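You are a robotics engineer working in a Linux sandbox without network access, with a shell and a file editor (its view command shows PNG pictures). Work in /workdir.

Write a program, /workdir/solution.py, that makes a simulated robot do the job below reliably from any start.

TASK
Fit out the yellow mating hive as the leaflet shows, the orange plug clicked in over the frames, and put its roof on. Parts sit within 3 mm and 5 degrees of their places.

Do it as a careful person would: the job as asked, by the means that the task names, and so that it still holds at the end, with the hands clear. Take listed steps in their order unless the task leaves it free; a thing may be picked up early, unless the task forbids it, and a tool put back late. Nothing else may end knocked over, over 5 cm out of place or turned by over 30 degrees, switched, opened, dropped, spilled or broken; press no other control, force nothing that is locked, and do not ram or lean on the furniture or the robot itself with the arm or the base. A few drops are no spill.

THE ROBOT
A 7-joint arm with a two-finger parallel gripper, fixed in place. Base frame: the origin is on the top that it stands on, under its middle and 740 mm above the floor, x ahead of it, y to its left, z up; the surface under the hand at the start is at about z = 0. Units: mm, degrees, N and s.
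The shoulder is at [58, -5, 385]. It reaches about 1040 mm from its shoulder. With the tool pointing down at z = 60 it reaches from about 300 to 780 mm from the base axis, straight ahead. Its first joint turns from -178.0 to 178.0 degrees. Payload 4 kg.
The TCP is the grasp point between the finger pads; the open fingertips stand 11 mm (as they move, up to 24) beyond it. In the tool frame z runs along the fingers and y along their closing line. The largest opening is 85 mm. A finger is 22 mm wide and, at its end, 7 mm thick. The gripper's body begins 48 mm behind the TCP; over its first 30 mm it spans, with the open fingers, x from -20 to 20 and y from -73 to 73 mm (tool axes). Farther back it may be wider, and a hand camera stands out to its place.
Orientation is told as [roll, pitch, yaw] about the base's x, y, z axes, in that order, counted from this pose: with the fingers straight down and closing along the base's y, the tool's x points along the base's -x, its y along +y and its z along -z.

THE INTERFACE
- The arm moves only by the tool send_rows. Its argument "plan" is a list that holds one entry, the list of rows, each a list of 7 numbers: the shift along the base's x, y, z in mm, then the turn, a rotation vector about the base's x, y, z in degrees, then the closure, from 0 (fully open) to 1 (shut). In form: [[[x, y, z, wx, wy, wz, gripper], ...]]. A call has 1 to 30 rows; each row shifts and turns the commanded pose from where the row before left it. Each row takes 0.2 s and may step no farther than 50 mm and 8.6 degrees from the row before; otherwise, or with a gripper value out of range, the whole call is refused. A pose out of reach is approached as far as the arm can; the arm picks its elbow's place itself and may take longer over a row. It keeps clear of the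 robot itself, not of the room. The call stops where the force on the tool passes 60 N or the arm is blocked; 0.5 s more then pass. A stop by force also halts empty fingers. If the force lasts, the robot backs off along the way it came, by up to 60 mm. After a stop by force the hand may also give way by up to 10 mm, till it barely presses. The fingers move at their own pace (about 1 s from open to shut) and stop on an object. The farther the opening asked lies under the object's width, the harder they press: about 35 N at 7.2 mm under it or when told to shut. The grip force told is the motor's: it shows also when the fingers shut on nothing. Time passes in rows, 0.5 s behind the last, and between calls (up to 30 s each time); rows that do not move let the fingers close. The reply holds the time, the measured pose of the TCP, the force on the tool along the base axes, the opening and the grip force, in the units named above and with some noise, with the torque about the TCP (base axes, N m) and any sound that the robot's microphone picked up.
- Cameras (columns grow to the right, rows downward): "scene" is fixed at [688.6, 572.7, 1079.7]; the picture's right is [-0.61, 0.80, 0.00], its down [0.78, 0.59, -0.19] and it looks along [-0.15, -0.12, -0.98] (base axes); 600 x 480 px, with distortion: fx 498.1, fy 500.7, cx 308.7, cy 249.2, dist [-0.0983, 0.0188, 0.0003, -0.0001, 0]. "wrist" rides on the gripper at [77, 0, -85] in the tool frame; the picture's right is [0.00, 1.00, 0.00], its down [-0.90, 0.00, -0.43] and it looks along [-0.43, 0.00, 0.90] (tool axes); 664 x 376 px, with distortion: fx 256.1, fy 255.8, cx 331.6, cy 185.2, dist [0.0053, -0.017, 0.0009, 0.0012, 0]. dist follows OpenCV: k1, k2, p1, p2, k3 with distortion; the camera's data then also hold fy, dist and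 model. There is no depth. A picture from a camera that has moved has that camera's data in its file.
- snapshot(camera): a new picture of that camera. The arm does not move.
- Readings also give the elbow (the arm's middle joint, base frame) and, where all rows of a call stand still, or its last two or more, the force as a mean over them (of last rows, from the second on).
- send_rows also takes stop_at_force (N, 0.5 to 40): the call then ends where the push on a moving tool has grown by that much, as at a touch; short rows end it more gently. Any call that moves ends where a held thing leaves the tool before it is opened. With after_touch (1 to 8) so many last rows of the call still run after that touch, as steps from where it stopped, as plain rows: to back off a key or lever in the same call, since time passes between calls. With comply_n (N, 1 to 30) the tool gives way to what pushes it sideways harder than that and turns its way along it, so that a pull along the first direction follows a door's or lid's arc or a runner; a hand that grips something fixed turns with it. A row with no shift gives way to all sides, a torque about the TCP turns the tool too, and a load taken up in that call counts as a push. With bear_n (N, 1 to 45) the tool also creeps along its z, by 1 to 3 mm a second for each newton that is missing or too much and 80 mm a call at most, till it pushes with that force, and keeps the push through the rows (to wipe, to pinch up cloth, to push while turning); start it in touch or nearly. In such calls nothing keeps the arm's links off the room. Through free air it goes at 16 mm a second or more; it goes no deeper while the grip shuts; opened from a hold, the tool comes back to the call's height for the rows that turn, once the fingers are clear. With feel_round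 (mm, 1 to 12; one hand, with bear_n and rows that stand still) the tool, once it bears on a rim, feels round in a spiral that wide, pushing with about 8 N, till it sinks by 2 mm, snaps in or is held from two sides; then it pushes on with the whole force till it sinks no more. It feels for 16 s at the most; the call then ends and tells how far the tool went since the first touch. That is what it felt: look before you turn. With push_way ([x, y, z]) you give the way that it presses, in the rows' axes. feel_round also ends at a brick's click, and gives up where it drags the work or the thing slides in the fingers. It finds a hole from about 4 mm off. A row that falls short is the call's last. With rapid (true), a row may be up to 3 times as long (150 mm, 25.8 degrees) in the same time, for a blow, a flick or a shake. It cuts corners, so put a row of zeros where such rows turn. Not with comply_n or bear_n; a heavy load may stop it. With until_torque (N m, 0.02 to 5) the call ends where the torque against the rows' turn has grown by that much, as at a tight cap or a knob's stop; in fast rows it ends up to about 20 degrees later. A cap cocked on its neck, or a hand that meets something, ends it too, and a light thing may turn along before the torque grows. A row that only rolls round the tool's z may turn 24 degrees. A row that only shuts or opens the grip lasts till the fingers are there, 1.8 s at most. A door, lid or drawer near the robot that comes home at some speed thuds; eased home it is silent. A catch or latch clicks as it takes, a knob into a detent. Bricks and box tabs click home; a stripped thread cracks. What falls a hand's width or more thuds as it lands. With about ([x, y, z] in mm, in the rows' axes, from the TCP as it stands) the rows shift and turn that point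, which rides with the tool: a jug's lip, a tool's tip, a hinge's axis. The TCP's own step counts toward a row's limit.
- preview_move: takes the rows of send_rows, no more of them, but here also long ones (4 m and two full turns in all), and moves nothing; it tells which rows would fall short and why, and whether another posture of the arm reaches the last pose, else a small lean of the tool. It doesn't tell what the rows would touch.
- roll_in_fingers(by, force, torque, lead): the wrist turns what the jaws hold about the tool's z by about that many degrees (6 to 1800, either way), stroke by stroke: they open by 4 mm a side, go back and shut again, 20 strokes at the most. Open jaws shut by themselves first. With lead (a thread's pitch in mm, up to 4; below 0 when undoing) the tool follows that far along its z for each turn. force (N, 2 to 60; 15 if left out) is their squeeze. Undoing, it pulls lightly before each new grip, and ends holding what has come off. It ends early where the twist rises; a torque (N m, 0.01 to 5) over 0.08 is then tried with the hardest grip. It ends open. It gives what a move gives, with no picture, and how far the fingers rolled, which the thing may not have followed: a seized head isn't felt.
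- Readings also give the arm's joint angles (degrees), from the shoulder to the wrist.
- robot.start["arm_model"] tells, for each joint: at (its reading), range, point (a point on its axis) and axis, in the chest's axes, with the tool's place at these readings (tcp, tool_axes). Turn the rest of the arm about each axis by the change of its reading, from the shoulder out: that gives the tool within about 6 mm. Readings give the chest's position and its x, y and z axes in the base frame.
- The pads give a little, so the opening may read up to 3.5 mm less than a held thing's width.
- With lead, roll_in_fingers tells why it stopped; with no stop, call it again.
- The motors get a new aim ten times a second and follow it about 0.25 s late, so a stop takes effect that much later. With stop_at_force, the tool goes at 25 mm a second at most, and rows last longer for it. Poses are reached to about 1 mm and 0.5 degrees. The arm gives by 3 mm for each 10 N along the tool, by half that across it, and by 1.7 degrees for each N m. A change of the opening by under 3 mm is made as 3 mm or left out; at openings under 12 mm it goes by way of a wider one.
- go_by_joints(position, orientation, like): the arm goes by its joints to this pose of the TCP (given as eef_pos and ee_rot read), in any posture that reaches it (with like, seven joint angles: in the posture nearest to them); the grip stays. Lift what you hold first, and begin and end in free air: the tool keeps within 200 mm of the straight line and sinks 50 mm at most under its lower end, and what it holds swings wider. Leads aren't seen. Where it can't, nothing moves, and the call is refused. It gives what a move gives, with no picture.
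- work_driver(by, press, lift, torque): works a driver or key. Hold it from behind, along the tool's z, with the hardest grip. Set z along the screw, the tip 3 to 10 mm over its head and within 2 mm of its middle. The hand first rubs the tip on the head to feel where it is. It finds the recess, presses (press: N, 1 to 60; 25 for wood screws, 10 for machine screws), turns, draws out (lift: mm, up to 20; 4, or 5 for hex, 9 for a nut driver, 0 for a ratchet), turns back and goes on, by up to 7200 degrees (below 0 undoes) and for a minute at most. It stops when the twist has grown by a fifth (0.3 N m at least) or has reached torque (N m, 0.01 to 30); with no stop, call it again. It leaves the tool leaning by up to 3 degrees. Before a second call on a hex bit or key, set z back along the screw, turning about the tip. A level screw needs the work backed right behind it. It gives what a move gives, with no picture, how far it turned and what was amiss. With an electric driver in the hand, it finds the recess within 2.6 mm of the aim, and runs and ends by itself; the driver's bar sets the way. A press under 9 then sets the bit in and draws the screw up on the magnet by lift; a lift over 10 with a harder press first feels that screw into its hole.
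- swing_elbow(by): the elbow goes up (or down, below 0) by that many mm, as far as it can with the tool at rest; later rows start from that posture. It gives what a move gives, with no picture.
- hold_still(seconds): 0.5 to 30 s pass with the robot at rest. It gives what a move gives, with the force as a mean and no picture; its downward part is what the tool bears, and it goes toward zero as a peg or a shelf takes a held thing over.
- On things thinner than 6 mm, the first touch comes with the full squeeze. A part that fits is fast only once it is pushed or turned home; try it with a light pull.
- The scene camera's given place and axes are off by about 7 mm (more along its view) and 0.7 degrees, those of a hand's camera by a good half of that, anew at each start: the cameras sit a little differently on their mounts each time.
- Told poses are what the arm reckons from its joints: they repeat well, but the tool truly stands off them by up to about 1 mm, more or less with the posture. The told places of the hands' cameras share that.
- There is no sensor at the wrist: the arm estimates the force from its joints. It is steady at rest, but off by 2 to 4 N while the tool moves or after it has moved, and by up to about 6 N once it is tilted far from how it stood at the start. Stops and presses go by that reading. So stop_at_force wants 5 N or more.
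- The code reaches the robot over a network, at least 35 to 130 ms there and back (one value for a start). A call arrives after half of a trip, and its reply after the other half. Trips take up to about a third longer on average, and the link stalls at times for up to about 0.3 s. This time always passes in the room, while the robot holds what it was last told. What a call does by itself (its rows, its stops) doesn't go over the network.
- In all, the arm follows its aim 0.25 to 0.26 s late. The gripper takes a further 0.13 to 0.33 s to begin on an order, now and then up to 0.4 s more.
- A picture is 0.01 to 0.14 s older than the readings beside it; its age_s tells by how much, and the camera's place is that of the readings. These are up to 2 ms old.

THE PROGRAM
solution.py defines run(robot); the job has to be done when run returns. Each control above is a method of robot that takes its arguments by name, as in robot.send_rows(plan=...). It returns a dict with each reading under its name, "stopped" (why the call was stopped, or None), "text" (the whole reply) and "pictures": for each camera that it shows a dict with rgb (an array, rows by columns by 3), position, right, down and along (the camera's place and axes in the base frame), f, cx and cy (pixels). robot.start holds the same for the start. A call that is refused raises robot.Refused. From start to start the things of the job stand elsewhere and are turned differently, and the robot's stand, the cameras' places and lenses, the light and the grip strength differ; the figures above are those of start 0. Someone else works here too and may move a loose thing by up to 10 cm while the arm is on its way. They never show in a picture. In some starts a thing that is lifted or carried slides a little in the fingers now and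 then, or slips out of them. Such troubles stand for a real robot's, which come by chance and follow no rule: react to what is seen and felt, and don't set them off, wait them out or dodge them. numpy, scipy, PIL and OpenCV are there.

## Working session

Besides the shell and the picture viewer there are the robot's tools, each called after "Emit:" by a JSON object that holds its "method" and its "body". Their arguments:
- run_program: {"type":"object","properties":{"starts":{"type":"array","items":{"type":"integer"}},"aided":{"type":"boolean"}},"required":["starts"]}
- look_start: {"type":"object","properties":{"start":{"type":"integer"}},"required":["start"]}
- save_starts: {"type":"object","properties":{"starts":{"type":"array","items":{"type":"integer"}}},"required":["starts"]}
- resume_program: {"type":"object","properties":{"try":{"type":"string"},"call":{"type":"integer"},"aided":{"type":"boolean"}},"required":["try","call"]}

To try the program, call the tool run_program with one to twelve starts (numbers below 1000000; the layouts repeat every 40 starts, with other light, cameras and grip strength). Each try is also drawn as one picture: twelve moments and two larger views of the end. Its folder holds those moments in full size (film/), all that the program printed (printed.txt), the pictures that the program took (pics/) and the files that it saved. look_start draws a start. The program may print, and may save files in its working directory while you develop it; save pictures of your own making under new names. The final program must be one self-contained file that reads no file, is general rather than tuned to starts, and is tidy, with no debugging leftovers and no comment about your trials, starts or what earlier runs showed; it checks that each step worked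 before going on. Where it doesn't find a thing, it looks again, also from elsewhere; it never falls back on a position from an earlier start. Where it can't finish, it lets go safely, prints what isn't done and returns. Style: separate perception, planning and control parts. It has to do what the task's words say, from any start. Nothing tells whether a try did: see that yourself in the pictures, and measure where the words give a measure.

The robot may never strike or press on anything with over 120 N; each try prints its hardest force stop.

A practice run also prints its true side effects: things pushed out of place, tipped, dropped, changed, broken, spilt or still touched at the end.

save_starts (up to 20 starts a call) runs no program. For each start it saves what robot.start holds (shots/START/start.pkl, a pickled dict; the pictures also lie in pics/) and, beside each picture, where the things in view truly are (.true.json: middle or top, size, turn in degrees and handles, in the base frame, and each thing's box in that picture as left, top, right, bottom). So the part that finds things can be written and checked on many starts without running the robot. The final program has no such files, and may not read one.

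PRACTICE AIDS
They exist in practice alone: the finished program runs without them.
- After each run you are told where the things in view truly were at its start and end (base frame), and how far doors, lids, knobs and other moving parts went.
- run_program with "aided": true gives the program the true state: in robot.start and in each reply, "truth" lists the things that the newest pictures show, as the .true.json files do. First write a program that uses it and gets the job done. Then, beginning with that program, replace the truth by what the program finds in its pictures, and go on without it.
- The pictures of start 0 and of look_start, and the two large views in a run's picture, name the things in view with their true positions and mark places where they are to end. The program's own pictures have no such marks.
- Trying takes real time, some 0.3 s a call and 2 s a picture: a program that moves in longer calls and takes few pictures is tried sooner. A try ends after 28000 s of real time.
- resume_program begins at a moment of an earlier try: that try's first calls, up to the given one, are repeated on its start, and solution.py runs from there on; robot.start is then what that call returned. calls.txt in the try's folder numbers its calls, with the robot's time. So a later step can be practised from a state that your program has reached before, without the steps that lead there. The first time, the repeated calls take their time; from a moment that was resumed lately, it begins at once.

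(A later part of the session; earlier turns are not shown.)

```bash
cd /workdir/dev; cat p1_geometry.py p2_models.py
```

```text
import collections
import contextlib
import functools
import itertools
import re
import warnings

import cv2
import numpy as np
from scipy.ndimage import gaussian_filter
from scipy.optimize import least_squares
from scipy.spatial.distance import cdist
from scipy.spatial.transform import Rotation

# =============================================================================
# Geometry: poses are 4 x 4 matrices, lengths are mm, angles are degrees
# =============================================================================

UP = np.array([0.0, 0.0, 1.0])


def shift(x=0.0, y=0.0, z=0.0):
    pose = np.eye(4)
    pose[:3, 3] = x, y, z
    return pose


def turn(x=0.0, y=0.0, z=0.0):
    """The turn by a rotation vector."""
    pose = np.eye(4)
    pose[:3, :3] = Rotation.from_rotvec([x, y, z], degrees=True).as_matrix()
    return pose


def inverse(pose):
    result = np.eye(4)
    result[:3, :3] = pose[:3, :3].T
    result[:3, 3] = -pose[:3, :3].T @ pose[:3, 3]
    return result


def carry(pose, points):
    return np.asarray(points, float) @ pose[:3, :3].T + pose[:3, 3]


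def rotvec(matrix):
    return Rotation.from_matrix(matrix[..., :3, :3]).as_rotvec(degrees=True)


def unit(vectors):
    return vectors / np.maximum(np.linalg.norm(vectors, axis=-1, keepdims=True), 1e-9)


def heading(vector):
    return np.degrees(np.arctan2(vector[1], vector[0]))


def apart(a, b):
    """Distance and angle between two poses."""
    chord = np.linalg.norm(a[:3, :3] - b[:3, :3]) / np.sqrt(8)
    return np.linalg.norm(a[:3, 3] - b[:3, 3]), np.degrees(2 * np.arcsin(min(chord, 1.0)))


def within(a, b, distance, angle):
    gap = apart(a, b)
    return bool(gap[0] < distance and gap[1] < angle)


def raised(pose, height, way=UP):
    return shift(*height * way) @ pose


def upright(pose):
    """The pose stood on the table."""
    return shift(*pose[:2, 3]) @ turn(z=heading(pose[:2, 0]))


def turned_about(pose, point, **rotation):
    """The pose turned about a point, in the outer axes."""
    return shift(*point) @ turn(**rotation) @ shift(*-np.asarray(point)) @ pose


def nudged(pose, step):
    """The pose shifted by step[:3] and turned by step[3:] about its own origin, in the outer axes."""
    result = turn(*step[3:]) @ pose
    result[:3, 3] = pose[:3, 3] + step[:3]
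    return result


def difference(pose, origin):
    """The step that nudges origin to pose."""
    return np.r_[pose[:3, 3] - origin[:3, 3], rotvec(pose[:3, :3] @ origin[:3, :3].T)]


def between(a, b, count):
    """Evenly spaced poses after a, up to b."""
    step = difference(b, a)
    return [nudged(a, step * (i + 1) / count) for i in range(count)]


def line(a, b, stride=40.0):
    """Poses on the straight way from a to b, no farther apart than a row may go."""
    distance, angle = apart(a, b)
    return between(a, b, int(max(distance / stride, angle / (stride / 5.5))) + 1)


def through(poses, stride=40.0):
    return [pose for a, b in zip(poses, poses[1:]) for pose in line(a, b, stride)]


TOOL_DOWN = turn(y=180)


def pose_of_reading(reading):
    pose = shift(*reading["eef_pos"])
    pose[:3, :3] = Rotation.from_euler("xyz", reading["ee_rot"], degrees=True).as_matrix()
    return pose @ TOOL_DOWN


def angles_of_pose(pose):
    with warnings.catch_warnings():
        warnings.simplefilter("ignore")
        return Rotation.from_matrix((pose @ TOOL_DOWN)[:3, :3]).as_euler("xyz", degrees=True)


# =============================================================================
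# Models: the parts of the kit and the robot's hand, as boxes and round rods
# =============================================================================

MATERIALS = ["yellow", "pine", "liner", "brown", "comb", "white", "red", "blue", "orange", "wax",
             "ply", "tin", "green", "hole", "paper", "mesh", "robot"]
YELLOW, PINE, LINER, BROWN, COMB, WHITE, RED, BLUE, ORANGE, WAX, PLY, TIN, GREEN, HOLE, PAPER, MESH, ROBOT = range(17)
BACKGROUND = -1
CORNERS = np.array(list(itertools.product((0, 1), repeat=3)))
BOX_EDGES = [(a, b) for a in range(8) for b in range(a) if np.abs(CORNERS[a] - CORNERS[b]).sum() == 1]


class Shape:
    """Boxes are (x0, x1, y0, y1, z0, z1, material); rods, along z, are (x, y, radius, z0, z1, material)."""

    def __init__(self, boxes=(), rods=()):
        self.boxes, self.rods = list(boxes), list(rods)
        bounds = self.boxes + [(x - r, x + r, y - r, y + r, z0, z1, m) for x, y, r, z0, z1, m in self.rods]
        bounds = np.array(bounds, float)
        self.low = np.minimum(bounds[:, 0:6:2], bounds[:, 1:6:2])
        self.high = np.maximum(bounds[:, 0:6:2], bounds[:, 1:6:2])
        self.material = bounds[:, 6].astype(int)
        self.centre = (self.low.min(0) + self.high.max(0)) / 2
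        self.half = self.high.max(0) - self.centre
        self.radius = np.linalg.norm(self.half)
        count = len(self.boxes)
        corners = np.where(CORNERS, self.high[:count, None], self.low[:count, None])
        self.edges = corners[:, BOX_EDGES].reshape(-1, 2, 3)
        self.skins = {}

    def cast(self, origin, rays):
        """Distance, material and face number of what each unit ray meets first."""
        count, rows = len(self.boxes), np.arange(len(rays))
        slope = 1 / np.where(np.abs(rays) < 1e-9, 1e-9, rays)
        low, high = self.low - origin, self.high - origin
        enter = np.full((len(rays), len(low)), -np.inf)
        leave, side = -enter, np.zeros(enter.shape, int)
        for axis in range(3):
            a, b = low[:, axis] * slope[:, axis, None], high[:, axis] * slope[:, axis, None]
            near, leave = np.minimum(a, b), np.minimum(leave, np.maximum(a, b))
            side[near > enter] = axis
            enter = np.maximum(enter, near)
        for i, (x, y, radius, *_) in enumerate(self.rods, count):
            offset = origin[:2] - (x, y)
            a, b = np.sum(rays[:, :2] ** 2, 1) + 1e-12, rays[:, :2] @ offset
            square = b * b - a * (offset @ offset - radius ** 2)
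            root = np.sqrt(np.maximum(square, 0))
            side[(-b - root) / a > enter[:, i] - 1e-6, i] = 0
            enter[:, i] = np.where(square > 0, np.maximum(enter[:, i], (-b - root) / a), np.inf)
            leave[:, i] = np.minimum(leave[:, i], (-b + root) / a)
        enter[(enter > leave) | (enter < 0)] = np.inf
        first = enter.argmin(1)
        axis = side[rows, first]
        level = np.where(rays[rows, axis] > 0, self.low[first, axis], self.high[first, axis])
        return enter[rows, first], self.material[first], np.round(level * 4).astype(int) * 3 + axis

    def distance(self, points):
        """Distance of each point from the shape, below 0 inside it."""
        rows = np.ascontiguousarray(points.T)
        gap = np.maximum(self.low[..., None] - rows, rows - self.high[..., None])
        for i, (x, y, radius, *_) in enumerate(self.rods, len(self.boxes)):
            gap[i, 0], gap[i, 1] = np.hypot(rows[0] - x, rows[1] - y) - radius, -radius
        return (np.sqrt(np.square(np.maximum(gap, 0)).sum(1)) + np.minimum(gap.max(1), 0)).min(0)

    def skin(self, spacing):
        """Points spread over the surface."""
        if spacing not in self.skins:
            points = []
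            for low, high in zip(self.low[:len(self.boxes)], self.high):
                axes = [np.linspace(a, b, int(np.ceil((b - a) / spacing)) + 1) for a, b in zip(low, high)]
                points.append(np.stack(np.meshgrid(*axes), -1).reshape(-1, 3))
            for x, y, radius, z0, z1, _ in self.rods:
                angle = np.linspace(0, 2 * np.pi, max(12, int(6.3 * radius / spacing)), endpoint=False)
                for z in np.linspace(z0, z1, int(np.ceil((z1 - z0) / spacing)) + 1):
                    points.append(np.c_[x + radius * np.cos(angle), y + radius * np.sin(angle), 0 * angle + z])
            points = np.unique(np.vstack(points).round(2), axis=0)
            self.skins[spacing] = points[self.distance(points) > -0.1]
        return self.skins[spacing]

    def boxes_at(self, pose):
        """The boxes at a pose whose axes lie nearly along the outer ones."""
        square = shift(*pose[:3, 3])
        square[:3, :3] = np.round(pose[:3, :3])
        corners = np.stack([carry(square, self.low), carry(square, self.high)], -1).reshape(-1, 6)
        return [(*corner, box[6]) for corner, box in zip(corners, self.boxes)]


def clearance(points, bodies, enough, table=True):
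    """The least distance from the points to the bodies and the table, counted up to `enough`."""
    rows = np.ascontiguousarray(points.T)
    low, high = rows.min(1), rows.max(1)
    least = min(low[2], enough) if table else enough
    for shape, pose in bodies:
        centre = carry(pose, shape.centre)
        gap = np.maximum(np.maximum(low - centre, centre - high), 0)
        if gap @ gap < (shape.radius + max(least, 0)) ** 2:
            local = pose[:3, :3].T @ (rows - centre[:, None])
            near = np.all(np.abs(local) < shape.half[:, None] + max(least, 0), axis=0)
            if near.any():
                least = min(least, shape.distance(local[:, near].T + shape.centre).min())
    return least


def both_sides(axis, *box):
    """A box and its mirror image across the plane normal to an axis."""
    twin = list(box)
    twin[2 * axis:2 * axis + 2] = -box[2 * axis + 1], -box[2 * axis]
    return [box, tuple(twin)]


# The hive stands on z = 0. Its frames hang at the -x end and its entrance is in the -y wall.
FLOOR, NOTCH, LEDGE, RIM, GUIDE_TOP = 12.0, 96.3, 106.8, 114.0, 52.0
FRAME_X, EXCLUDER_X, FEEDER_X, GATE_X, HOLE_X = (-85.5, -51.7, -17.9, 15.9), 41.8, 78.0, -51.8, -68.5


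def hive_shape():
    boxes = [(-121, 121, -74, 74, 0, FLOOR, LINER), (GATE_X - 40, GATE_X + 40, -104, -74, 0, FLOOR, LINER)]
    boxes += both_sides(1, -121, 121, 69, 74, FLOOR, RIM, YELLOW)
    boxes += both_sides(0, 116.4, 121, -69, 69, FLOOR, RIM, YELLOW)
    boxes += both_sides(0, 105, 116.4, -69, 69, FLOOR, LEDGE, LINER)
    boxes += both_sides(1, -105, 105, 58, 69, FLOOR, NOTCH, LINER)
    cuts = [-105] + [x + s * 8 for x in FRAME_X for s in (-1, 1)] + [EXCLUDER_X - 5, EXCLUDER_X + 5, 105]
    for x0, x1 in zip(cuts[::2], cuts[1::2]):
        boxes += both_sides(1, x0, x1, 58, 69, NOTCH, LEDGE, LINER)
    boxes += both_sides(1, 47, 51, 50, 58, FLOOR, NOTCH, LINER)
    for s in (-1, 1):
        boxes += [(GATE_X + s * 26.5, GATE_X + s * 34.5, -78.5, -74, FLOOR, GUIDE_TOP, LINER),
                  (GATE_X + s * 20, GATE_X + s * 34.5, -82.5, -78.5, FLOOR, GUIDE_TOP, LINER)]
    return Shape(boxes)


HIVE = hive_shape()
SHADOW = Shape([(-105, 105, -58, 58, FLOOR, NOTCH - 3, HOLE)])  # where it is too dark to see once parts hang there

# Frames and the excluder have their origin in the middle of the top bar's upper face.
FRAME = Shape([(-7, 7, -67, 67, -10, 0, PINE), (-5, 5, -54, 54, -86, -80, PINE), (-2, 2, -48, 48, -80, -10, COMB)]
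              + both_sides(1, -5, 5, 48, 54, -80, -10, PINE))
EXCLUDER = Shape([(-4, 4, -67, 67, -10, 0, WHITE), (-2, 2, -57, 57, -94.5, -88, WHITE)]
                 + both_sides(1, -2, 2, 50, 57, -88, -10, WHITE) + [(-1, 1, -50, 50, -88, -10, MESH)])

# The rack's origin is between its second and third slot.
RACK_FRAMES = [shift(x, 0, 94) for x in (-60, -20, 20, 60)]
RACK_EXCLUDER = shift(98, 0, 102.5)
RACK = Shape([(-80, 152, -50, 50, 0, 8, BROWN)]
             + [(x + s * gap, x + s * (gap + 4.5), -30, 30, 8, 30, BROWN) for s in (-1, 1)
                for x, gap in ((-60, 6), (-20, 6), (20, 6), (60, 6), (98, 3), (133, 2.5))])

# The gate's origin is at the foot of its back; its lug points to -y.
GATE = Shape([(-25, 25, -3, 0, 7, 80, RED), (-13, 13, -19, -3, 62, 80, RED)]
             + both_sides(0, 15.5, 25, -3, 0, 0, 7, RED) + both_sides(0, 3.5, 8.5, -3, 0, 0, 7, RED))
FEEDER = Shape([(-22, 22, -53, 53, 0, 3, BLUE), (-22, 22, -6, 6, 76, 90, BLUE)]
               + both_sides(0, 22, 25, -56, 56, 0, 90, BLUE) + both_sides(1, -22, 22, 53, 56, 0, 90, BLUE))

# The plug's origin is under its head.
PLUG = Shape(rods=[(0, 0, 13.8, 0.1, 15.8, ORANGE), (0, 0, 9.3, -5.8, 0.1, ORANGE),
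                   (0, 0, 5.3, -16, -5.8, WAX), (0, 0, 3.9, -19, -16, WAX)])
REST = Shape(rods=[(0, 0, 23, 0, 24, BROWN), (0, 0, 10.5, 23, 24.05, HOLE)])
BOARD = Shape([(-114, 114, -67, 67, 0, 6, PLY), (-6, 6, -37.7, 37.7, 6, 24, BROWN)],
              [(HOLE_X, 0, 10.3, 5, 6.05, HOLE)])
ROOF = Shape([(-130.1, 130.1, -83.1, 83.1, 38.5, 40, TIN), (-44.8, 44.8, -8.9, 8.9, 40, 62, BROWN)]
             + both_sides(0, 124, 130, -83, 83, 0, 38.5, GREEN) + both_sides(1, -124, 124, 77, 83, 0, 38.5, GREEN))

# The leaflet leans back from its foot; nothing is sought in the space under it.
LEAFLET = Shape([(-210, 210, 0, 3, 10, 307, PAPER), (-200, 200, 1, 3, 0, 10, ROBOT)])
LEAFLET_LEAN = turn(x=-31.3)
UNDER_LEAFLET = Shape([(-215, 215, 15, 200, 0, 25, ROBOT)])

# The robot's own foot, plate, column and pole, in the base frame, and the wall behind the bench.
STAND = Shape([(-93, 123, -143, 215, 62, 103, ROBOT)], [(0, 0, 115, 0, 62, ROBOT), (60, 0, 50, 103, 430, ROBOT)])
POLE = Shape(rods=[(-60, 165, 30, 103, 1200, ROBOT)])
WALL = Shape([(100, 1500, -300, -110, 0, 1500, ROBOT)])


def fingertip(width):
    """How far the fingertips stand beyond the TCP at this opening."""
    return np.sqrt(57.5 ** 2 - (width / 2 - 5.7) ** 2) - 33.0


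@functools.lru_cache(None)
def finger_shape(width):
    y, z = width / 2, fingertip(width)
    boxes = []
    for box in ((-11, 11, y, y + 7.8, z - 10, z), (-11, 11, y, y + 9.5, z - 20, z - 10),
                (-11, 11, y, y + 12, z - 30, z - 20), (-12, 12, y, y + 16, z - 38, z - 30),
                (-14, 14, y, y + 31, z - 58, z - 38), (-19.5, 19.5, y - 2, y + 14, z - 58, z - 39)):
        boxes += both_sides(1, *box, ROBOT)
    return Shape(boxes)


@functools.lru_cache(None)
def knuckle_shape(width):
    span, z = max(width / 2 + 31, 48), fingertip(width) - 58
    return Shape([(-20, 20, -span, span, -62, z, ROBOT), (-20, 20, -max(span, 64), max(span, 64), -100, -62, ROBOT)])


@functools.lru_cache(None)
def palm_shape(width):
    fittings = [(36, 70, -6, 6, -128, -94, ROBOT), (64, 101, -15, 15, -121, -80, ROBOT),
                (-64, -36, -18, 18, -128, -82, ROBOT), (38, 80, -47, 47, -172, -138, ROBOT)]
    return Shape(knuckle_shape(width).boxes + fittings, [(0, 0, 39, -140, -78, ROBOT), (0, 0, 47, -200, -140, ROBOT)])


# A place to pinch across a thing's "x", "y" or "z". The hand may slide sideways, tilt about the closing line,
# and come twisted about the thing's z, so that the closing fingers turn the thing.
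Handle = collections.namedtuple("Handle", "point closing width slides tilts twists",
                                defaults=[(0,), range(-70, 71, 5), (0,)])
ALL_ROUND = range(0, 360, 15)


class Thing:
    """A rigid body whose pose is known in the base frame, or relative to the thing that carries it.

    `marks` are the materials by which it is spotted, `rests` the ways in which it can lie on the table,
    `period` is the turn about its z that leaves it the same, and `handles` tell where it is best pinched.
    The `spares` are handles by which it can be got out of an awkward place.
    """

    def __init__(self, name, shape, marks=(), rests=(np.eye(4),), period=360, handles=(), spares=()):
        self.name, self.shape, self.marks, self.period = name, shape, marks, period
        self.handles, self.spares = tuple(handles), tuple(spares)
        self.rests = [shift(z=-carry(rest, shape.skin(6))[:, 2].min()) @ rest for rest in rests]
        self.twins = [np.eye(4)] + [turn(z=180)] * (period == 180)
        self.attitudes = np.array([rest @ twin for rest in self.rests
                                   for twin in self.twins[:1 if abs(rest[2, 2]) > 0.999 else 2]])
        self.carrier, self.local = None, None
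        self.seat = None  # its slot in its carrier
        self.sure = False  # whether a close picture has shown it where it is
        self.last = None  # where it was before it was lost
        self.astray = False  # whether it may lie anyhow, after it has been lost
        self.hints = []  # poses near which it may have come to lie

    @property
    def known(self):
        return self.local is not None and (self.carrier is None or self.carrier.known)

    @property
    def pose(self):
        return self.local if self.carrier is None else self.carrier.pose @ self.local

    @pose.setter
    def pose(self, pose):
        self.local, self.last = pose if self.carrier is None else inverse(self.carrier.pose) @ pose, None

    @property
    def centre(self):
        return carry(self.pose, self.shape.centre)

    def ride(self, carrier, seat=None):
        pose = self.pose
        self.carrier, self.seat = carrier, seat
        self.pose = pose

    def rides(self, other):
        return self.carrier is not None and (self.carrier is other or self.carrier.rides(other))

    def lose(self):
        self.hints, self.astray = self.hints + [self.pose], True
        self.last, self.carrier, self.local, self.seat, self.sure = self.pose, None, None, None, False

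    def doubt(self):
        """Note that the thing is not where it was thought to be; one that was not on the table may be anywhere."""
        self.sure = False
        if self.known and (self.carrier is not None or self.levelled(self.pose) is None):
            self.lose()

    def square_up(self):
        """Name a round thing's axes so that its y lies level, across the line from the robot if it stands upright."""
        if self.period == 0:
            pose = self.pose
            across = np.cross(UP, pose[:3, 2] if abs(pose[2, 2]) < 0.97 else pose[:3, 3])
            self.pose = pose @ turn(z=heading(across @ pose[:3, :3]) - 90)

    def offset(self, a, b):
        """Distance of the middle and angle between two poses of the thing, up to its symmetry."""
        distance = np.linalg.norm(carry(a, self.shape.centre) - carry(b, self.shape.centre))
        if self.period == 0:
            return distance, np.degrees(np.arccos(np.clip(a[:3, 2] @ b[:3, 2], -1, 1)))
        return distance, min(apart(a @ twin, b)[1] for twin in self.twins)

    def levelled(self, pose):
        """The nearest pose in which the thing rests on the table, or None if this one is far from any."""
        middle = carry(pose, self.shape.centre)
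        for rest, twin in itertools.product(self.rests, self.twins):
            up, height = (rest @ twin)[2, :3], carry(rest, self.shape.centre)[2]
            if self.period == 0:
                up = np.r_[unit(pose[2, :2]) * np.hypot(*up[:2]), up[2]]
            tilt = np.degrees(np.cross(pose[:3, :3] @ up, UP))
            if up @ pose[2, :3] > 0.998 and abs(middle[2] - height) < 3:
                return nudged(pose @ shift(*self.shape.centre), np.r_[0, 0, height - middle[2], tilt]) @ shift(
                    *-self.shape.centre)
        return None
```

```bash
cd /workdir/dev; cat p4_kit.py
```

```text
# How far a pose may be off, along and about the axes.
FLAT = (12, 12, 0.05, 0.02, 0.02, 8)
ON_TABLE = (12, 12, 0.6, 0.2, 0.2, 8)  # as the arm's own errors make it seem
IN_SLOT = (2, 3, 2, 2, 2, 2)
IN_RACK = (0.2, 3, 1, 0.5, 2, 1)
SEATED = (1.2, 1.2, 0.3, 0.3, 0.3, 1)
IN_HAND = (0.5, 0.7, 1.5, 0.4, 3, 0.4)
SLIPPED = (3, 0.7, 3, 0.5, 4, 0.5)
COCKED = (3, 1.5, 3, 4, 4, 2)
MISJUDGED = (8, 8, 6, 0.7, 0.7, 3)  # by a camera that is not calibrated
ADRIFT = (8, 8, 8, 8, 8, 8)
WORKSPACE = 1150

# A fitted pose, the share of its border that the pictures bear out, and how many points of that border show.
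Fit = collections.namedtuple("Fit", "share count pose")
NO_FIT = Fit(0.0, 0, None)


def table_doubt(view):
    return ON_TABLE if view.tool is not None and view.camera.calibrated else FLAT


def best_of(fits):
    return max(fits, key=lambda found: found.share * found.count ** 0.25, default=NO_FIT)


def settle_on_table(view, shape, pose, others):
    unknown = Unknown(shape, pose, shift(*carry(pose, shape.centre)), table_doubt(view), others)
    fit([view], [unknown], (5, 4, 3, 2, 1.5))
    share, count = agreement(view, shape, unknown.pose, others)
    framed = view.shows(view.project(carry(unknown.pose, shape.skin(20)))).mean()
    return Fit(share * min(1.0, 0.5 + framed), count, unknown.pose)


def spots(view, marks, radius, height, others, near):
    """Places on the table over which the picture shows a patch of these materials, the likeliest first."""
    centre, span = (np.zeros(2), WORKSPACE) if near is None else near
    cell = np.clip(radius / 12, 3, 8)
    steps = np.arange(-span - radius, span + radius, cell)
    x, y = np.meshgrid(centre[0] + steps, centre[1] + steps)
    points = np.stack([x, y, 0 * x + height], -1)
    uv, rays = view.project(points), points - view.pose[:3, 3]
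    cover = np.max([lookup(view.likeness(mark), uv) for mark in marks], 0)
    cover *= view.shows(uv, 0) & (unit(rays) @ view.pose[:3, 2] > 0.45)
    marked = cover > 0.1
    cover[marked] *= np.isinf(view.cast(others, unit(rays[marked]))[0])
    core, wide = (cv2.GaussianBlur(cover, (0, 0), size * radius / cell) for size in (0.45, 1.0))
    patch = core - 0.9 * wide
    peak = (patch == cv2.dilate(patch, np.ones((7, 7)))) & (patch > 0.03)
    peak &= np.hypot(x - centre[0], y - centre[1]) < span
    return points[peak][np.argsort(-patch[peak])]


def bar_handles(width):
    """A hanging part is taken across its top bar, or by a lug when it lies flat."""
    return [Handle((0, 0, -5), "x", width, (0, -25, 25))] + [
        Handle((0, y, -5), "z", 10, (0, -6, 6), range(0, 360, 10)) for y in (-61, 61)]


def edge_handles(width, edge, side, foot):
    """A hanging part may also be taken across any of its edges, or by the lip of its top bar."""
    points = [(0, y, z) for y in (-side, side) for z in (-35, -60, foot)] + [(0, 0, foot)]
    return [Handle(point, "x", edge, tilts=ALL_ROUND) for point in points] + [
        Handle((0, y, -5), "x", width, tilts=ALL_ROUND) for y in (-61, -45, 45, 61)] + [
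        Handle((x, y, -5), "z", 10, tilts=(90, 270)) for x in (-4.3, 4.3) for y in (-36, -18, 0, 18, 36)]


class Kit:
    """Where the things are, as far as the pictures have shown."""

    def __init__(self):
        self.bench = None
        self.hand = Thing("hand", finger_shape(85))
        self.leaflet = Thing("leaflet", LEAFLET, [PAPER], [LEAFLET_LEAN])
        self.hive = Thing("hive", HIVE, [YELLOW, LINER], handles=[
            Handle((0, y, RIM - 2.5), "y", 5, (-90, -45, 0, 45, 90), (0,)) for y in (-71.5, 71.5)] + [
            Handle((x, 0, RIM - 2.5), "x", 4.6, (-40, 0, 40), (0,)) for x in (-118.7, 118.7)])
        self.rack = Thing("rack", RACK, [PINE, COMB, BROWN])
        self.rest = Thing("plug rest", REST, [BROWN], period=0)
        self.gate = Thing("gate", GATE, [RED], [turn(x=75.56), turn(x=-90), turn(x=180)], handles=[
            Handle((0, -1.5, 76), "x", 50, tilts=range(-60, 61, 5)),
            Handle((0, -1.5, 55), "x", 50, tilts=range(-110, 111, 10)),
            Handle((0, -1.5, 15), "x", 50, tilts=range(40, 321, 10)),
            Handle((0, -12, 72), "x", 26, tilts=range(-90, 91, 10)),
            Handle((0, -1.5, 40), "z", 80, tilts=range(0, 360, 20))])
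        self.feeder = Thing("feeder", FEEDER, [BLUE], [turn(), turn(y=90), turn(x=90)], 180, [
            Handle((0, 0, 83), "y", 12), Handle((0, 0, 70), "x", 50, (-35, 35), range(-110, 111, 10))], [
            Handle((0, y, z), "x", 50, tilts=ALL_ROUND) for y in (-44, 0, 44) for z in (12, 45, 78)] + [
            Handle((x, y, 84), "x", 3, tilts=range(-30, 31, 15)) for x in (-23.5, 23.5) for y in (-30, 30)] + [
            Handle((0, y, 84), "y", 3, tilts=range(-15, 16, 15)) for y in (-54.5, 54.5)])
        self.excluder = Thing("excluder", EXCLUDER, [WHITE], [turn(y=88.64), turn(x=83.25)], 180,
                              bar_handles(8), edge_handles(8, 4, 53.5, -91))
        self.frames = [Thing(f"frame {number}", FRAME, [PINE, COMB], [turn(y=88.5), turn(x=80.3), turn()], 180,
                             bar_handles(14), edge_handles(14, 10, 51, -83)) for number in (1, 2, 3, 4)]
        twists = (0, -12, 12, -24, 24)
        self.board = Thing("crown board", BOARD, [PLY], handles=[
            Handle((0, 0, 17), "x", 12, (0, -22, 22), twists=twists), Handle((0, 0, 17), "y", 76)], spares=[
            Handle((x, y, 3), "z", 6, tilts=ALL_ROUND) for x in (-104, 0, 104) for y in (-57, 0, 57) if x or y])
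        self.plug = Thing("plug", PLUG, [ORANGE], [turn(y=90), turn(y=62.6), turn(y=180)], 0, [
            Handle((0, 0, 9), "y", 27.5, tilts=range(-180, 180, 5))], [Handle((0, 0, 9), "x", 27.5, tilts=ALL_ROUND)])
        self.roof = Thing("roof", ROOF, [BROWN], period=180, handles=[
            Handle((0, 0, 53), "y", 18, (0, -18, 18, -34, 34), twists=twists)])
        self.parts = self.frames + [self.excluder, self.gate, self.feeder, self.board, self.plug, self.roof]
        for thing, place in zip(self.parts, RACK_FRAMES + [RACK_EXCLUDER]):
            thing.carrier, thing.local, thing.seat = self.rack, place, place
        self.things = [self.hive, self.feeder, self.board, self.rack, self.roof, self.leaflet, self.gate, self.plug,
                       self.rest, self.excluder] + self.frames

    def bodies(self, *without):
        """Shape and pose of all known things but these and what they carry."""
        return [(thing.shape, thing.pose) for thing in self.things
                if thing.known and not any(thing is other or thing.rides(other) for other in without)]

    def obstacles(self, *without):
        """The bodies, the robot's stand, and the wall, which runs behind the robot and the leaflet."""
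        fixed = [(STAND, np.eye(4)), (POLE, np.eye(4))]
        if self.leaflet.known:
            foot, top = carry(self.leaflet.pose, [(0, 0, 0), (0, 0, 307)])
            mirrored = np.cross(top, foot)[2] < 0
            fixed.append((WALL, turn(z=heading(top)) @ (shift(z=1500) @ turn(x=180) if mirrored else turn())))
        return self.bodies(*without) + fixed

    def loose(self):
        return [thing for thing in self.things if thing.carrier is None]

    def standing(self):
        """The things that are known to rest on the table."""
        return [thing for thing in self.loose() if thing.known and thing.levelled(thing.pose) is not None]

    def mark_bench(self):
        """Note the stretch of the bench that the things stand on: it is sure to bear a part."""
        feet = np.vstack([carry(pose, shape.skin(20)) for shape, pose in self.bodies()] + [[(60, 0, 0)]])
        self.bench = cv2.convexHull(feet[feet[:, 2] < 12, :2].astype(np.float32))

    def inland(self, site):
        """How far a place lies inside that stretch."""
        return cv2.pointPolygonTest(self.bench, (float(site[0]), float(site[1])), True)

    def over_hive(self, thing):
        """Whether a thing lies in the hive or on it."""
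        if not thing.known:
            return False
        points = carry(inverse(self.hive.pose) @ thing.pose, thing.shape.skin(12))
        return bool(np.all(np.abs(points[:, :2]) < (116, 69), axis=1).any())

    def laden(self, thing):
        """The shape of a thing together with what it carries."""
        load = [box for other in self.things if other.carrier is thing for box in other.shape.boxes_at(other.local)]
        return Shape(thing.shape.boxes + load, thing.shape.rods) if load else thing.shape

    def plausible(self, thing, pose):
        """Whether a thing can rest in this pose: borne under its middle, and not deep inside anything."""
        points = carry(pose, thing.shape.skin(5))
        gaps = np.min([points[:, 2]] + [shape.distance(carry(inverse(other), points))
                                        for shape, other in self.obstacles(thing)], 0)
        contacts, middle = points[gaps < 3.5, :2].astype(np.float32), carry(pose, [thing.shape.centre])
        if self.leaflet.known and UNDER_LEAFLET.distance(carry(inverse(upright(self.leaflet.pose)), middle)) < 0:
            return False
        return gaps.min() > -3 and len(contacts) > 0 \
            and cv2.pointPolygonTest(cv2.convexHull(contacts), middle[0, :2].tolist(), True) > -9

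    # ---- fitting near a given pose

    def unknown(self, thing, sigma, pose):
        pivot = shift(*carry(pose, thing.shape.centre))
        if thing.carrier is self.hand:
            pivot = self.hand.pose @ shift(z=15) @ turn(y=heading(self.hand.pose[2, [2, 0]]))
        elif thing.carrier is self.rack:
            pivot = pose @ shift(z=8 - thing.seat[2, 3])
        elif thing.carrier is not None:
            pivot[:3, :3] = thing.carrier.pose[:3, :3]
        others = [(other.shape, other.pose) for other in self.things if other.known and other is not thing]
        if self.excluder.rides(self.hive) and (thing is self.hive or thing.rides(self.hive)):
            others.append((SHADOW, self.hive.pose))
        return Unknown(thing.shape, pose, pivot, sigma, others)

    def refit(self, views, thing, sigma, pose):
        fits = []
        for reaches in ((4, 3, 2, 1.5) if views[0].tool is None else (6, 4, 3, 2, 1.5), (2, 1.5, 1.5)):
            unknown = self.unknown(thing, sigma, pose)
            fit(views, [unknown], reaches)
            shares, counts = np.array([agreement(view, thing.shape, unknown.pose, unknown.others + view.robot)
                                       for view in views]).T
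            fits.append(Fit(shares @ counts / max(counts.sum(), 1), counts.sum(), unknown.pose))
            if fits[0].share > 0.7:
                break
        return max(fits, key=lambda found: found.share)

    def remeasure(self, views, thing):
        """The fit of a part that does not lie on the table; it is taken to be in its seat if that looks as good."""
        if thing.carrier is self.rack:
            slot, foot = self.rack.pose @ thing.seat, (0, 0, 8 - thing.seat[2, 3])
            leaning = []
            for lean in (0, -6, 6, -12, 12, -18, 18, -24, 24):
                if best_of(leaning).share < 0.7:
                    leaning.append(self.refit(views, thing, IN_RACK, slot @ turned_about(np.eye(4), foot, y=lean)))
            return max(leaning, key=lambda found: found.share + 0.15 * (found is leaning[0]))
        found = self.refit(views, thing, IN_SLOT, thing.pose)
        if thing.seat is None:
            return found
        seated = self.refit(views, thing, SEATED, thing.carrier.pose @ thing.seat)
        return found if seated.share < 0.75 and found.share > max(seated.share + 0.07, 0.6) else seated

    def sight_hive(self, view):
        """The fit of the hive in the picture of a camera that is not calibrated yet."""
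        hive, others = self.hive, self.bodies(self.hive) + view.robot
        poses = [raised(hive.pose, height) @ turn(z=yaw) for height in (-10, -5, 0, 5, 10) for yaw in (-2, 0, 2)]
        guesses = search(view, HIVE, poses, others, 28, 2.0)
        found = best_of(self.refit([view], hive, MISJUDGED, guess) for _, guess in guesses[:3])
        if found.share < 0.7:
            moved = self.find(view, hive, (hive.centre[:2], 150), hive.pose)
            found = best_of([found, self.refit([view], hive, MISJUDGED, moved.pose)]) if moved.share else found
        return found

    def landing_board(self, view, pose):
        """How much speaks for the landing board of a hive in this pose, or against it."""
        points = carry(pose, HIVE.skin(4)[HIVE.skin(4)[:, 1] < -76])
        rays, uv = points - view.pose[:3, 3], view.project(points)
        depth = view.cast([(HIVE, pose)] + self.bodies(self.hive) + view.robot, unit(rays))[0]
        seen = view.shows(uv) & (depth > np.linalg.norm(rays, axis=1) - 1)
        return (lookup(view.likeness(LINER), uv[None])[0] - 0.3)[seen].sum()

    def calibrate(self, views, sightings):
        """Fit the cameras' errors to pictures in which the hive seems to stand so; whether they all agree then."""
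        ahead, reverse = (sum(self.landing_board(view, pose @ turn(z=yaw)) for view, pose in zip(views, sightings))
                          for yaw in (0, 180))
        sightings = [pose @ turn(z=180 * (reverse > ahead)) for pose in sightings]
        unknown = self.unknown(self.hive, FLAT, upright(sightings[-1]))
        reconcile(views, sightings, unknown)
        fit(views, [unknown], (3, 2, 1.5, 1.5), calibrate=True)
        for view in views:
            view.camera.calibrated = True
        for thing in self.loose():
            if thing.known:
                thing.pose = unknown.pose @ (turn() if thing is self.hive else inverse(sightings[0]) @ thing.pose)
        shares = [agreement(view, HIVE, unknown.pose, unknown.others + view.robot)[0] for view in views]
        self.hive.sure = bool(min(shares) > 0.55)
        return self.hive.sure

    def learn(self, view, but=()):
        Chart(view, self.bodies()).learn(but)

    def track(self, view, thing):
        """Bring a thing's pose up to date. True if seen, False if it has gone, None if the picture does not tell."""
        level, close = thing.levelled(thing.pose) if thing.carrier is None else None, view.tool is not None
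        if level is not None:
            found = self.refit([view], thing, table_doubt(view), level)
        else:
            found = self.remeasure([view], thing) if close else NO_FIT
        if found.count < 25:
            return None
        if found.share < 0.6 and level is not None:
            other = self.find(view, thing, (thing.centre[:2], 150), level)
            if other.share > max(found.share + 0.1, 0.55) and other.count > 0.6 * found.count:
                found = other
        if found.share < 0.45:
            thing.sure &= found.share > 0.3
            return None if found.share > 0.3 else False
        if close or not np.less(thing.offset(found.pose, thing.pose), (7, 15)).all():
            thing.pose, thing.sure = found.pose, close
        return True

    def gauge(self, view, part):
        """Measure how a part sits in the fingers, where it may have sunk or turned; whether it shows there."""
        tool, others = self.hand.pose, self.bodies(part) + view.robot
        down, pads = -unit(tool[2, :3] * (1, 0, 1)), (0, 0, 15)

        def trials(sigma, drops, turns):
            poses = [tool @ raised(turned_about(part.local, pads, **angles), drop, down)
                     for drop in drops for angles in turns]
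            guesses = search(view, part.shape, poses, others, 4, 2.0, tool[:3, [0, 2]].T)
            return [self.refit([view], part, sigma, guess) for _, guess in guesses[:8]]

        def merit(found):
            move = inverse(tool) @ found.pose @ inverse(part.local)
            slide = carry(move, pads) - pads
            oddness = np.linalg.norm(slide - 0.7 * max(slide @ down, 0) * down) + 0.3 * np.linalg.norm(rotvec(move))
            left_over = uncovered(view, part.shape, found.pose, RED) if part is self.gate else 0
            return found.share + 0.09 * (found is fits[0]) - oddness / 80 - 3 / (found.count + 1) - left_over / 1500

        fits = [self.refit([view], part, IN_HAND, part.pose)]
        fits += trials(SLIPPED, (0, 6, 12), [{"y": angle} for angle in range(-16, 17, 4)])
        if max(fits, key=merit).share < 0.78:
            fits += trials(SLIPPED, (0, 6, 12, 18, 24), [{"y": angle} for angle in range(-60, 61, 5)])
            fits += trials(COCKED, (0,), [{"x": angle} for angle in range(-20, 21, 4)])
        found = max(fits, key=merit)
        if found.share >= 0.35:
            part.pose = found.pose
        return found.share >= 0.35

    # ---- searching

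    def find(self, view, thing, near=None, like=None):
        """The best fit of a thing on the table, `near` (place, radius) or anywhere, turned `like` a pose or anyhow."""
        shape, others = self.laden(thing), self.bodies(thing) + view.robot
        marked = np.isin(shape.material, thing.marks)
        low, high = shape.low[marked].min(0), shape.high[marked].max(0)
        middle, radius = (low + high) / 2, np.linalg.norm(np.sort(high - low)[1:]) / 2
        step = np.clip(800 / shape.radius, 4, 20)
        if like is None:
            fits, turns = [], [turn(z=yaw) @ rest for rest in thing.rests
                               for yaw in np.arange(0, max(thing.period, 1) if abs(rest[2, 2]) > 0.99 else 360, step)]
        else:
            fits = [settle_on_table(view, shape, like, others)]
            turns = [turn(z=yaw) @ like for yaw in step * np.arange(-(50 // step), 50 // step + 1)]
        turns = [shift(*-carry(pose, middle)[:2]) @ pose for pose in turns]
        for spot in spots(view, thing.marks, radius, carry(turns[0], middle)[2], others, near)[:8]:
            gap, tried = np.clip(0.06 * shape.radius * view.scale(spot), 1.3, 2.5), []
            for _, pose in search(view, shape, shift(*spot[:2]) @ np.array(turns), others, 0.5 * radius + 5, gap):
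                if len(tried) < 4 and all(thing.offset(pose, other)[1] > 25 for other in tried):
                    tried.append(pose)
                    fits.append(settle_on_table(view, shape, pose, others))
                    if 0.3 < fits[-1].share < 0.8:
                        fits += [settle_on_table(view, shape, slid, others)
                                 for _, slid in search(view, shape, [fits[-1].pose], others, 18, 1.3)]
            if best_of(fits).share > 0.65:
                break
        return best_of(fits)

    def spot(self, view, thing, near=None):
        """Search the table for a thing, by default all round the hive; whether it was found."""
        if near is None and self.hive.known and thing is not self.hive:
            near = self.hive.centre[:2], 520 if thing is self.leaflet else 700
        found = self.find(view, thing, near)
        seen = found.share > 0.5 and (self.bench is None or self.inland(found.pose[:2, 3]) > -150)
        if seen:
            thing.pose, thing.sure = found.pose, False
        return seen

    def update(self, view):
        """Look for all things on the table in a picture of the whole bench."""
        for thing in self.loose():
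            if self.track(view, thing) is False if thing.known else thing.last is None:
                thing.sure = False
                self.spot(view, thing)
        self.learn(view)

    def quest(self, views, thing, centre, span):
        odds, bodies = views[0].camera.odds(), self.bodies(thing)
        return Quest([Chart(view, bodies).weigh(odds) for view in views], thing.shape, bodies, centre, span)

    def seek(self, views, thing, centre):
        """The merit and the fit of the best pose, whatever it is, in which close pictures show a part near a place."""
        quest, tried, results = self.quest(views, thing, centre, 260), [], [(0.0, NO_FIT)]

        def examine(pose, sigma=ADRIFT):
            found = self.refit(views, thing, sigma, pose)
            colours = quest.rate(found.pose[None] @ shift(*thing.shape.centre))[0]
            framed = sum(view.shows(view.project(carry(found.pose, thing.shape.centre)), 10) for view in views)
            if found.count > 60 and framed > 1 and colours > 0 and self.plausible(thing, found.pose):
                results.append(((found.share + 0.5 * colours) * found.count ** 0.25, found))
                results.sort(key=lambda result: -result[0])

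        for hint in thing.hints:
            examine(hint, IN_SLOT)
        for pose in quest.best(thing.hints):
            if len(tried) < 12 and not any(np.less(thing.offset(pose, other), (12, 15)).all() for other in tried):
                tried.append(pose)
                examine(pose)
        for step in quest.random.normal(0, 3, (12, 6)):
            if 0.3 < results[0][1].share < 0.75:
                examine(nudged(results[0][1].pose @ shift(*thing.shape.centre), step) @ shift(*-thing.shape.centre))
        return results[0]

    def recover(self, views, centre):
        """Check the parts round a place against close pictures, and search these for all that are lost."""
        shaken = {}
        for thing in self.parts:
            if thing.known and thing.levelled(thing.pose) is None and np.linalg.norm(thing.centre[:2] - centre) < 260:
                found = self.remeasure(views, thing)
                if found.count > 60 and found.share < 0.6:
                    shaken[thing] = thing.carrier, thing.local, thing.seat, thing.sure
                elif found.count > 60:
                    thing.pose = found.pose
        for thing in shaken:
            thing.lose()
        while True:
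            lost = [thing for thing in self.parts if not thing.known and thing.last is not None]
            finds = {shape: self.seek(views, thing, centre) for shape, thing in {t.shape: t for t in lost}.items()}
            shape = max(finds, key=lambda shape: finds[shape][1].share, default=None)
            if shape is None or finds[shape][1].share < 0.58:
                break
            pose = finds[shape][1].pose
            thing = min((thing for thing in lost if thing.shape is shape), key=lambda thing: apart(thing.last, pose)[0])
            level = thing.levelled(pose)
            thing.pose, thing.sure = pose if level is None else level, True
        for thing, state in shaken.items():
            if not thing.known:
                found = self.refit(views, thing, IN_SLOT, thing.last)
                if found.count <= 60 or found.share > 0.4:
                    (thing.carrier, thing.local, thing.seat, thing.sure), thing.last = state, None
```

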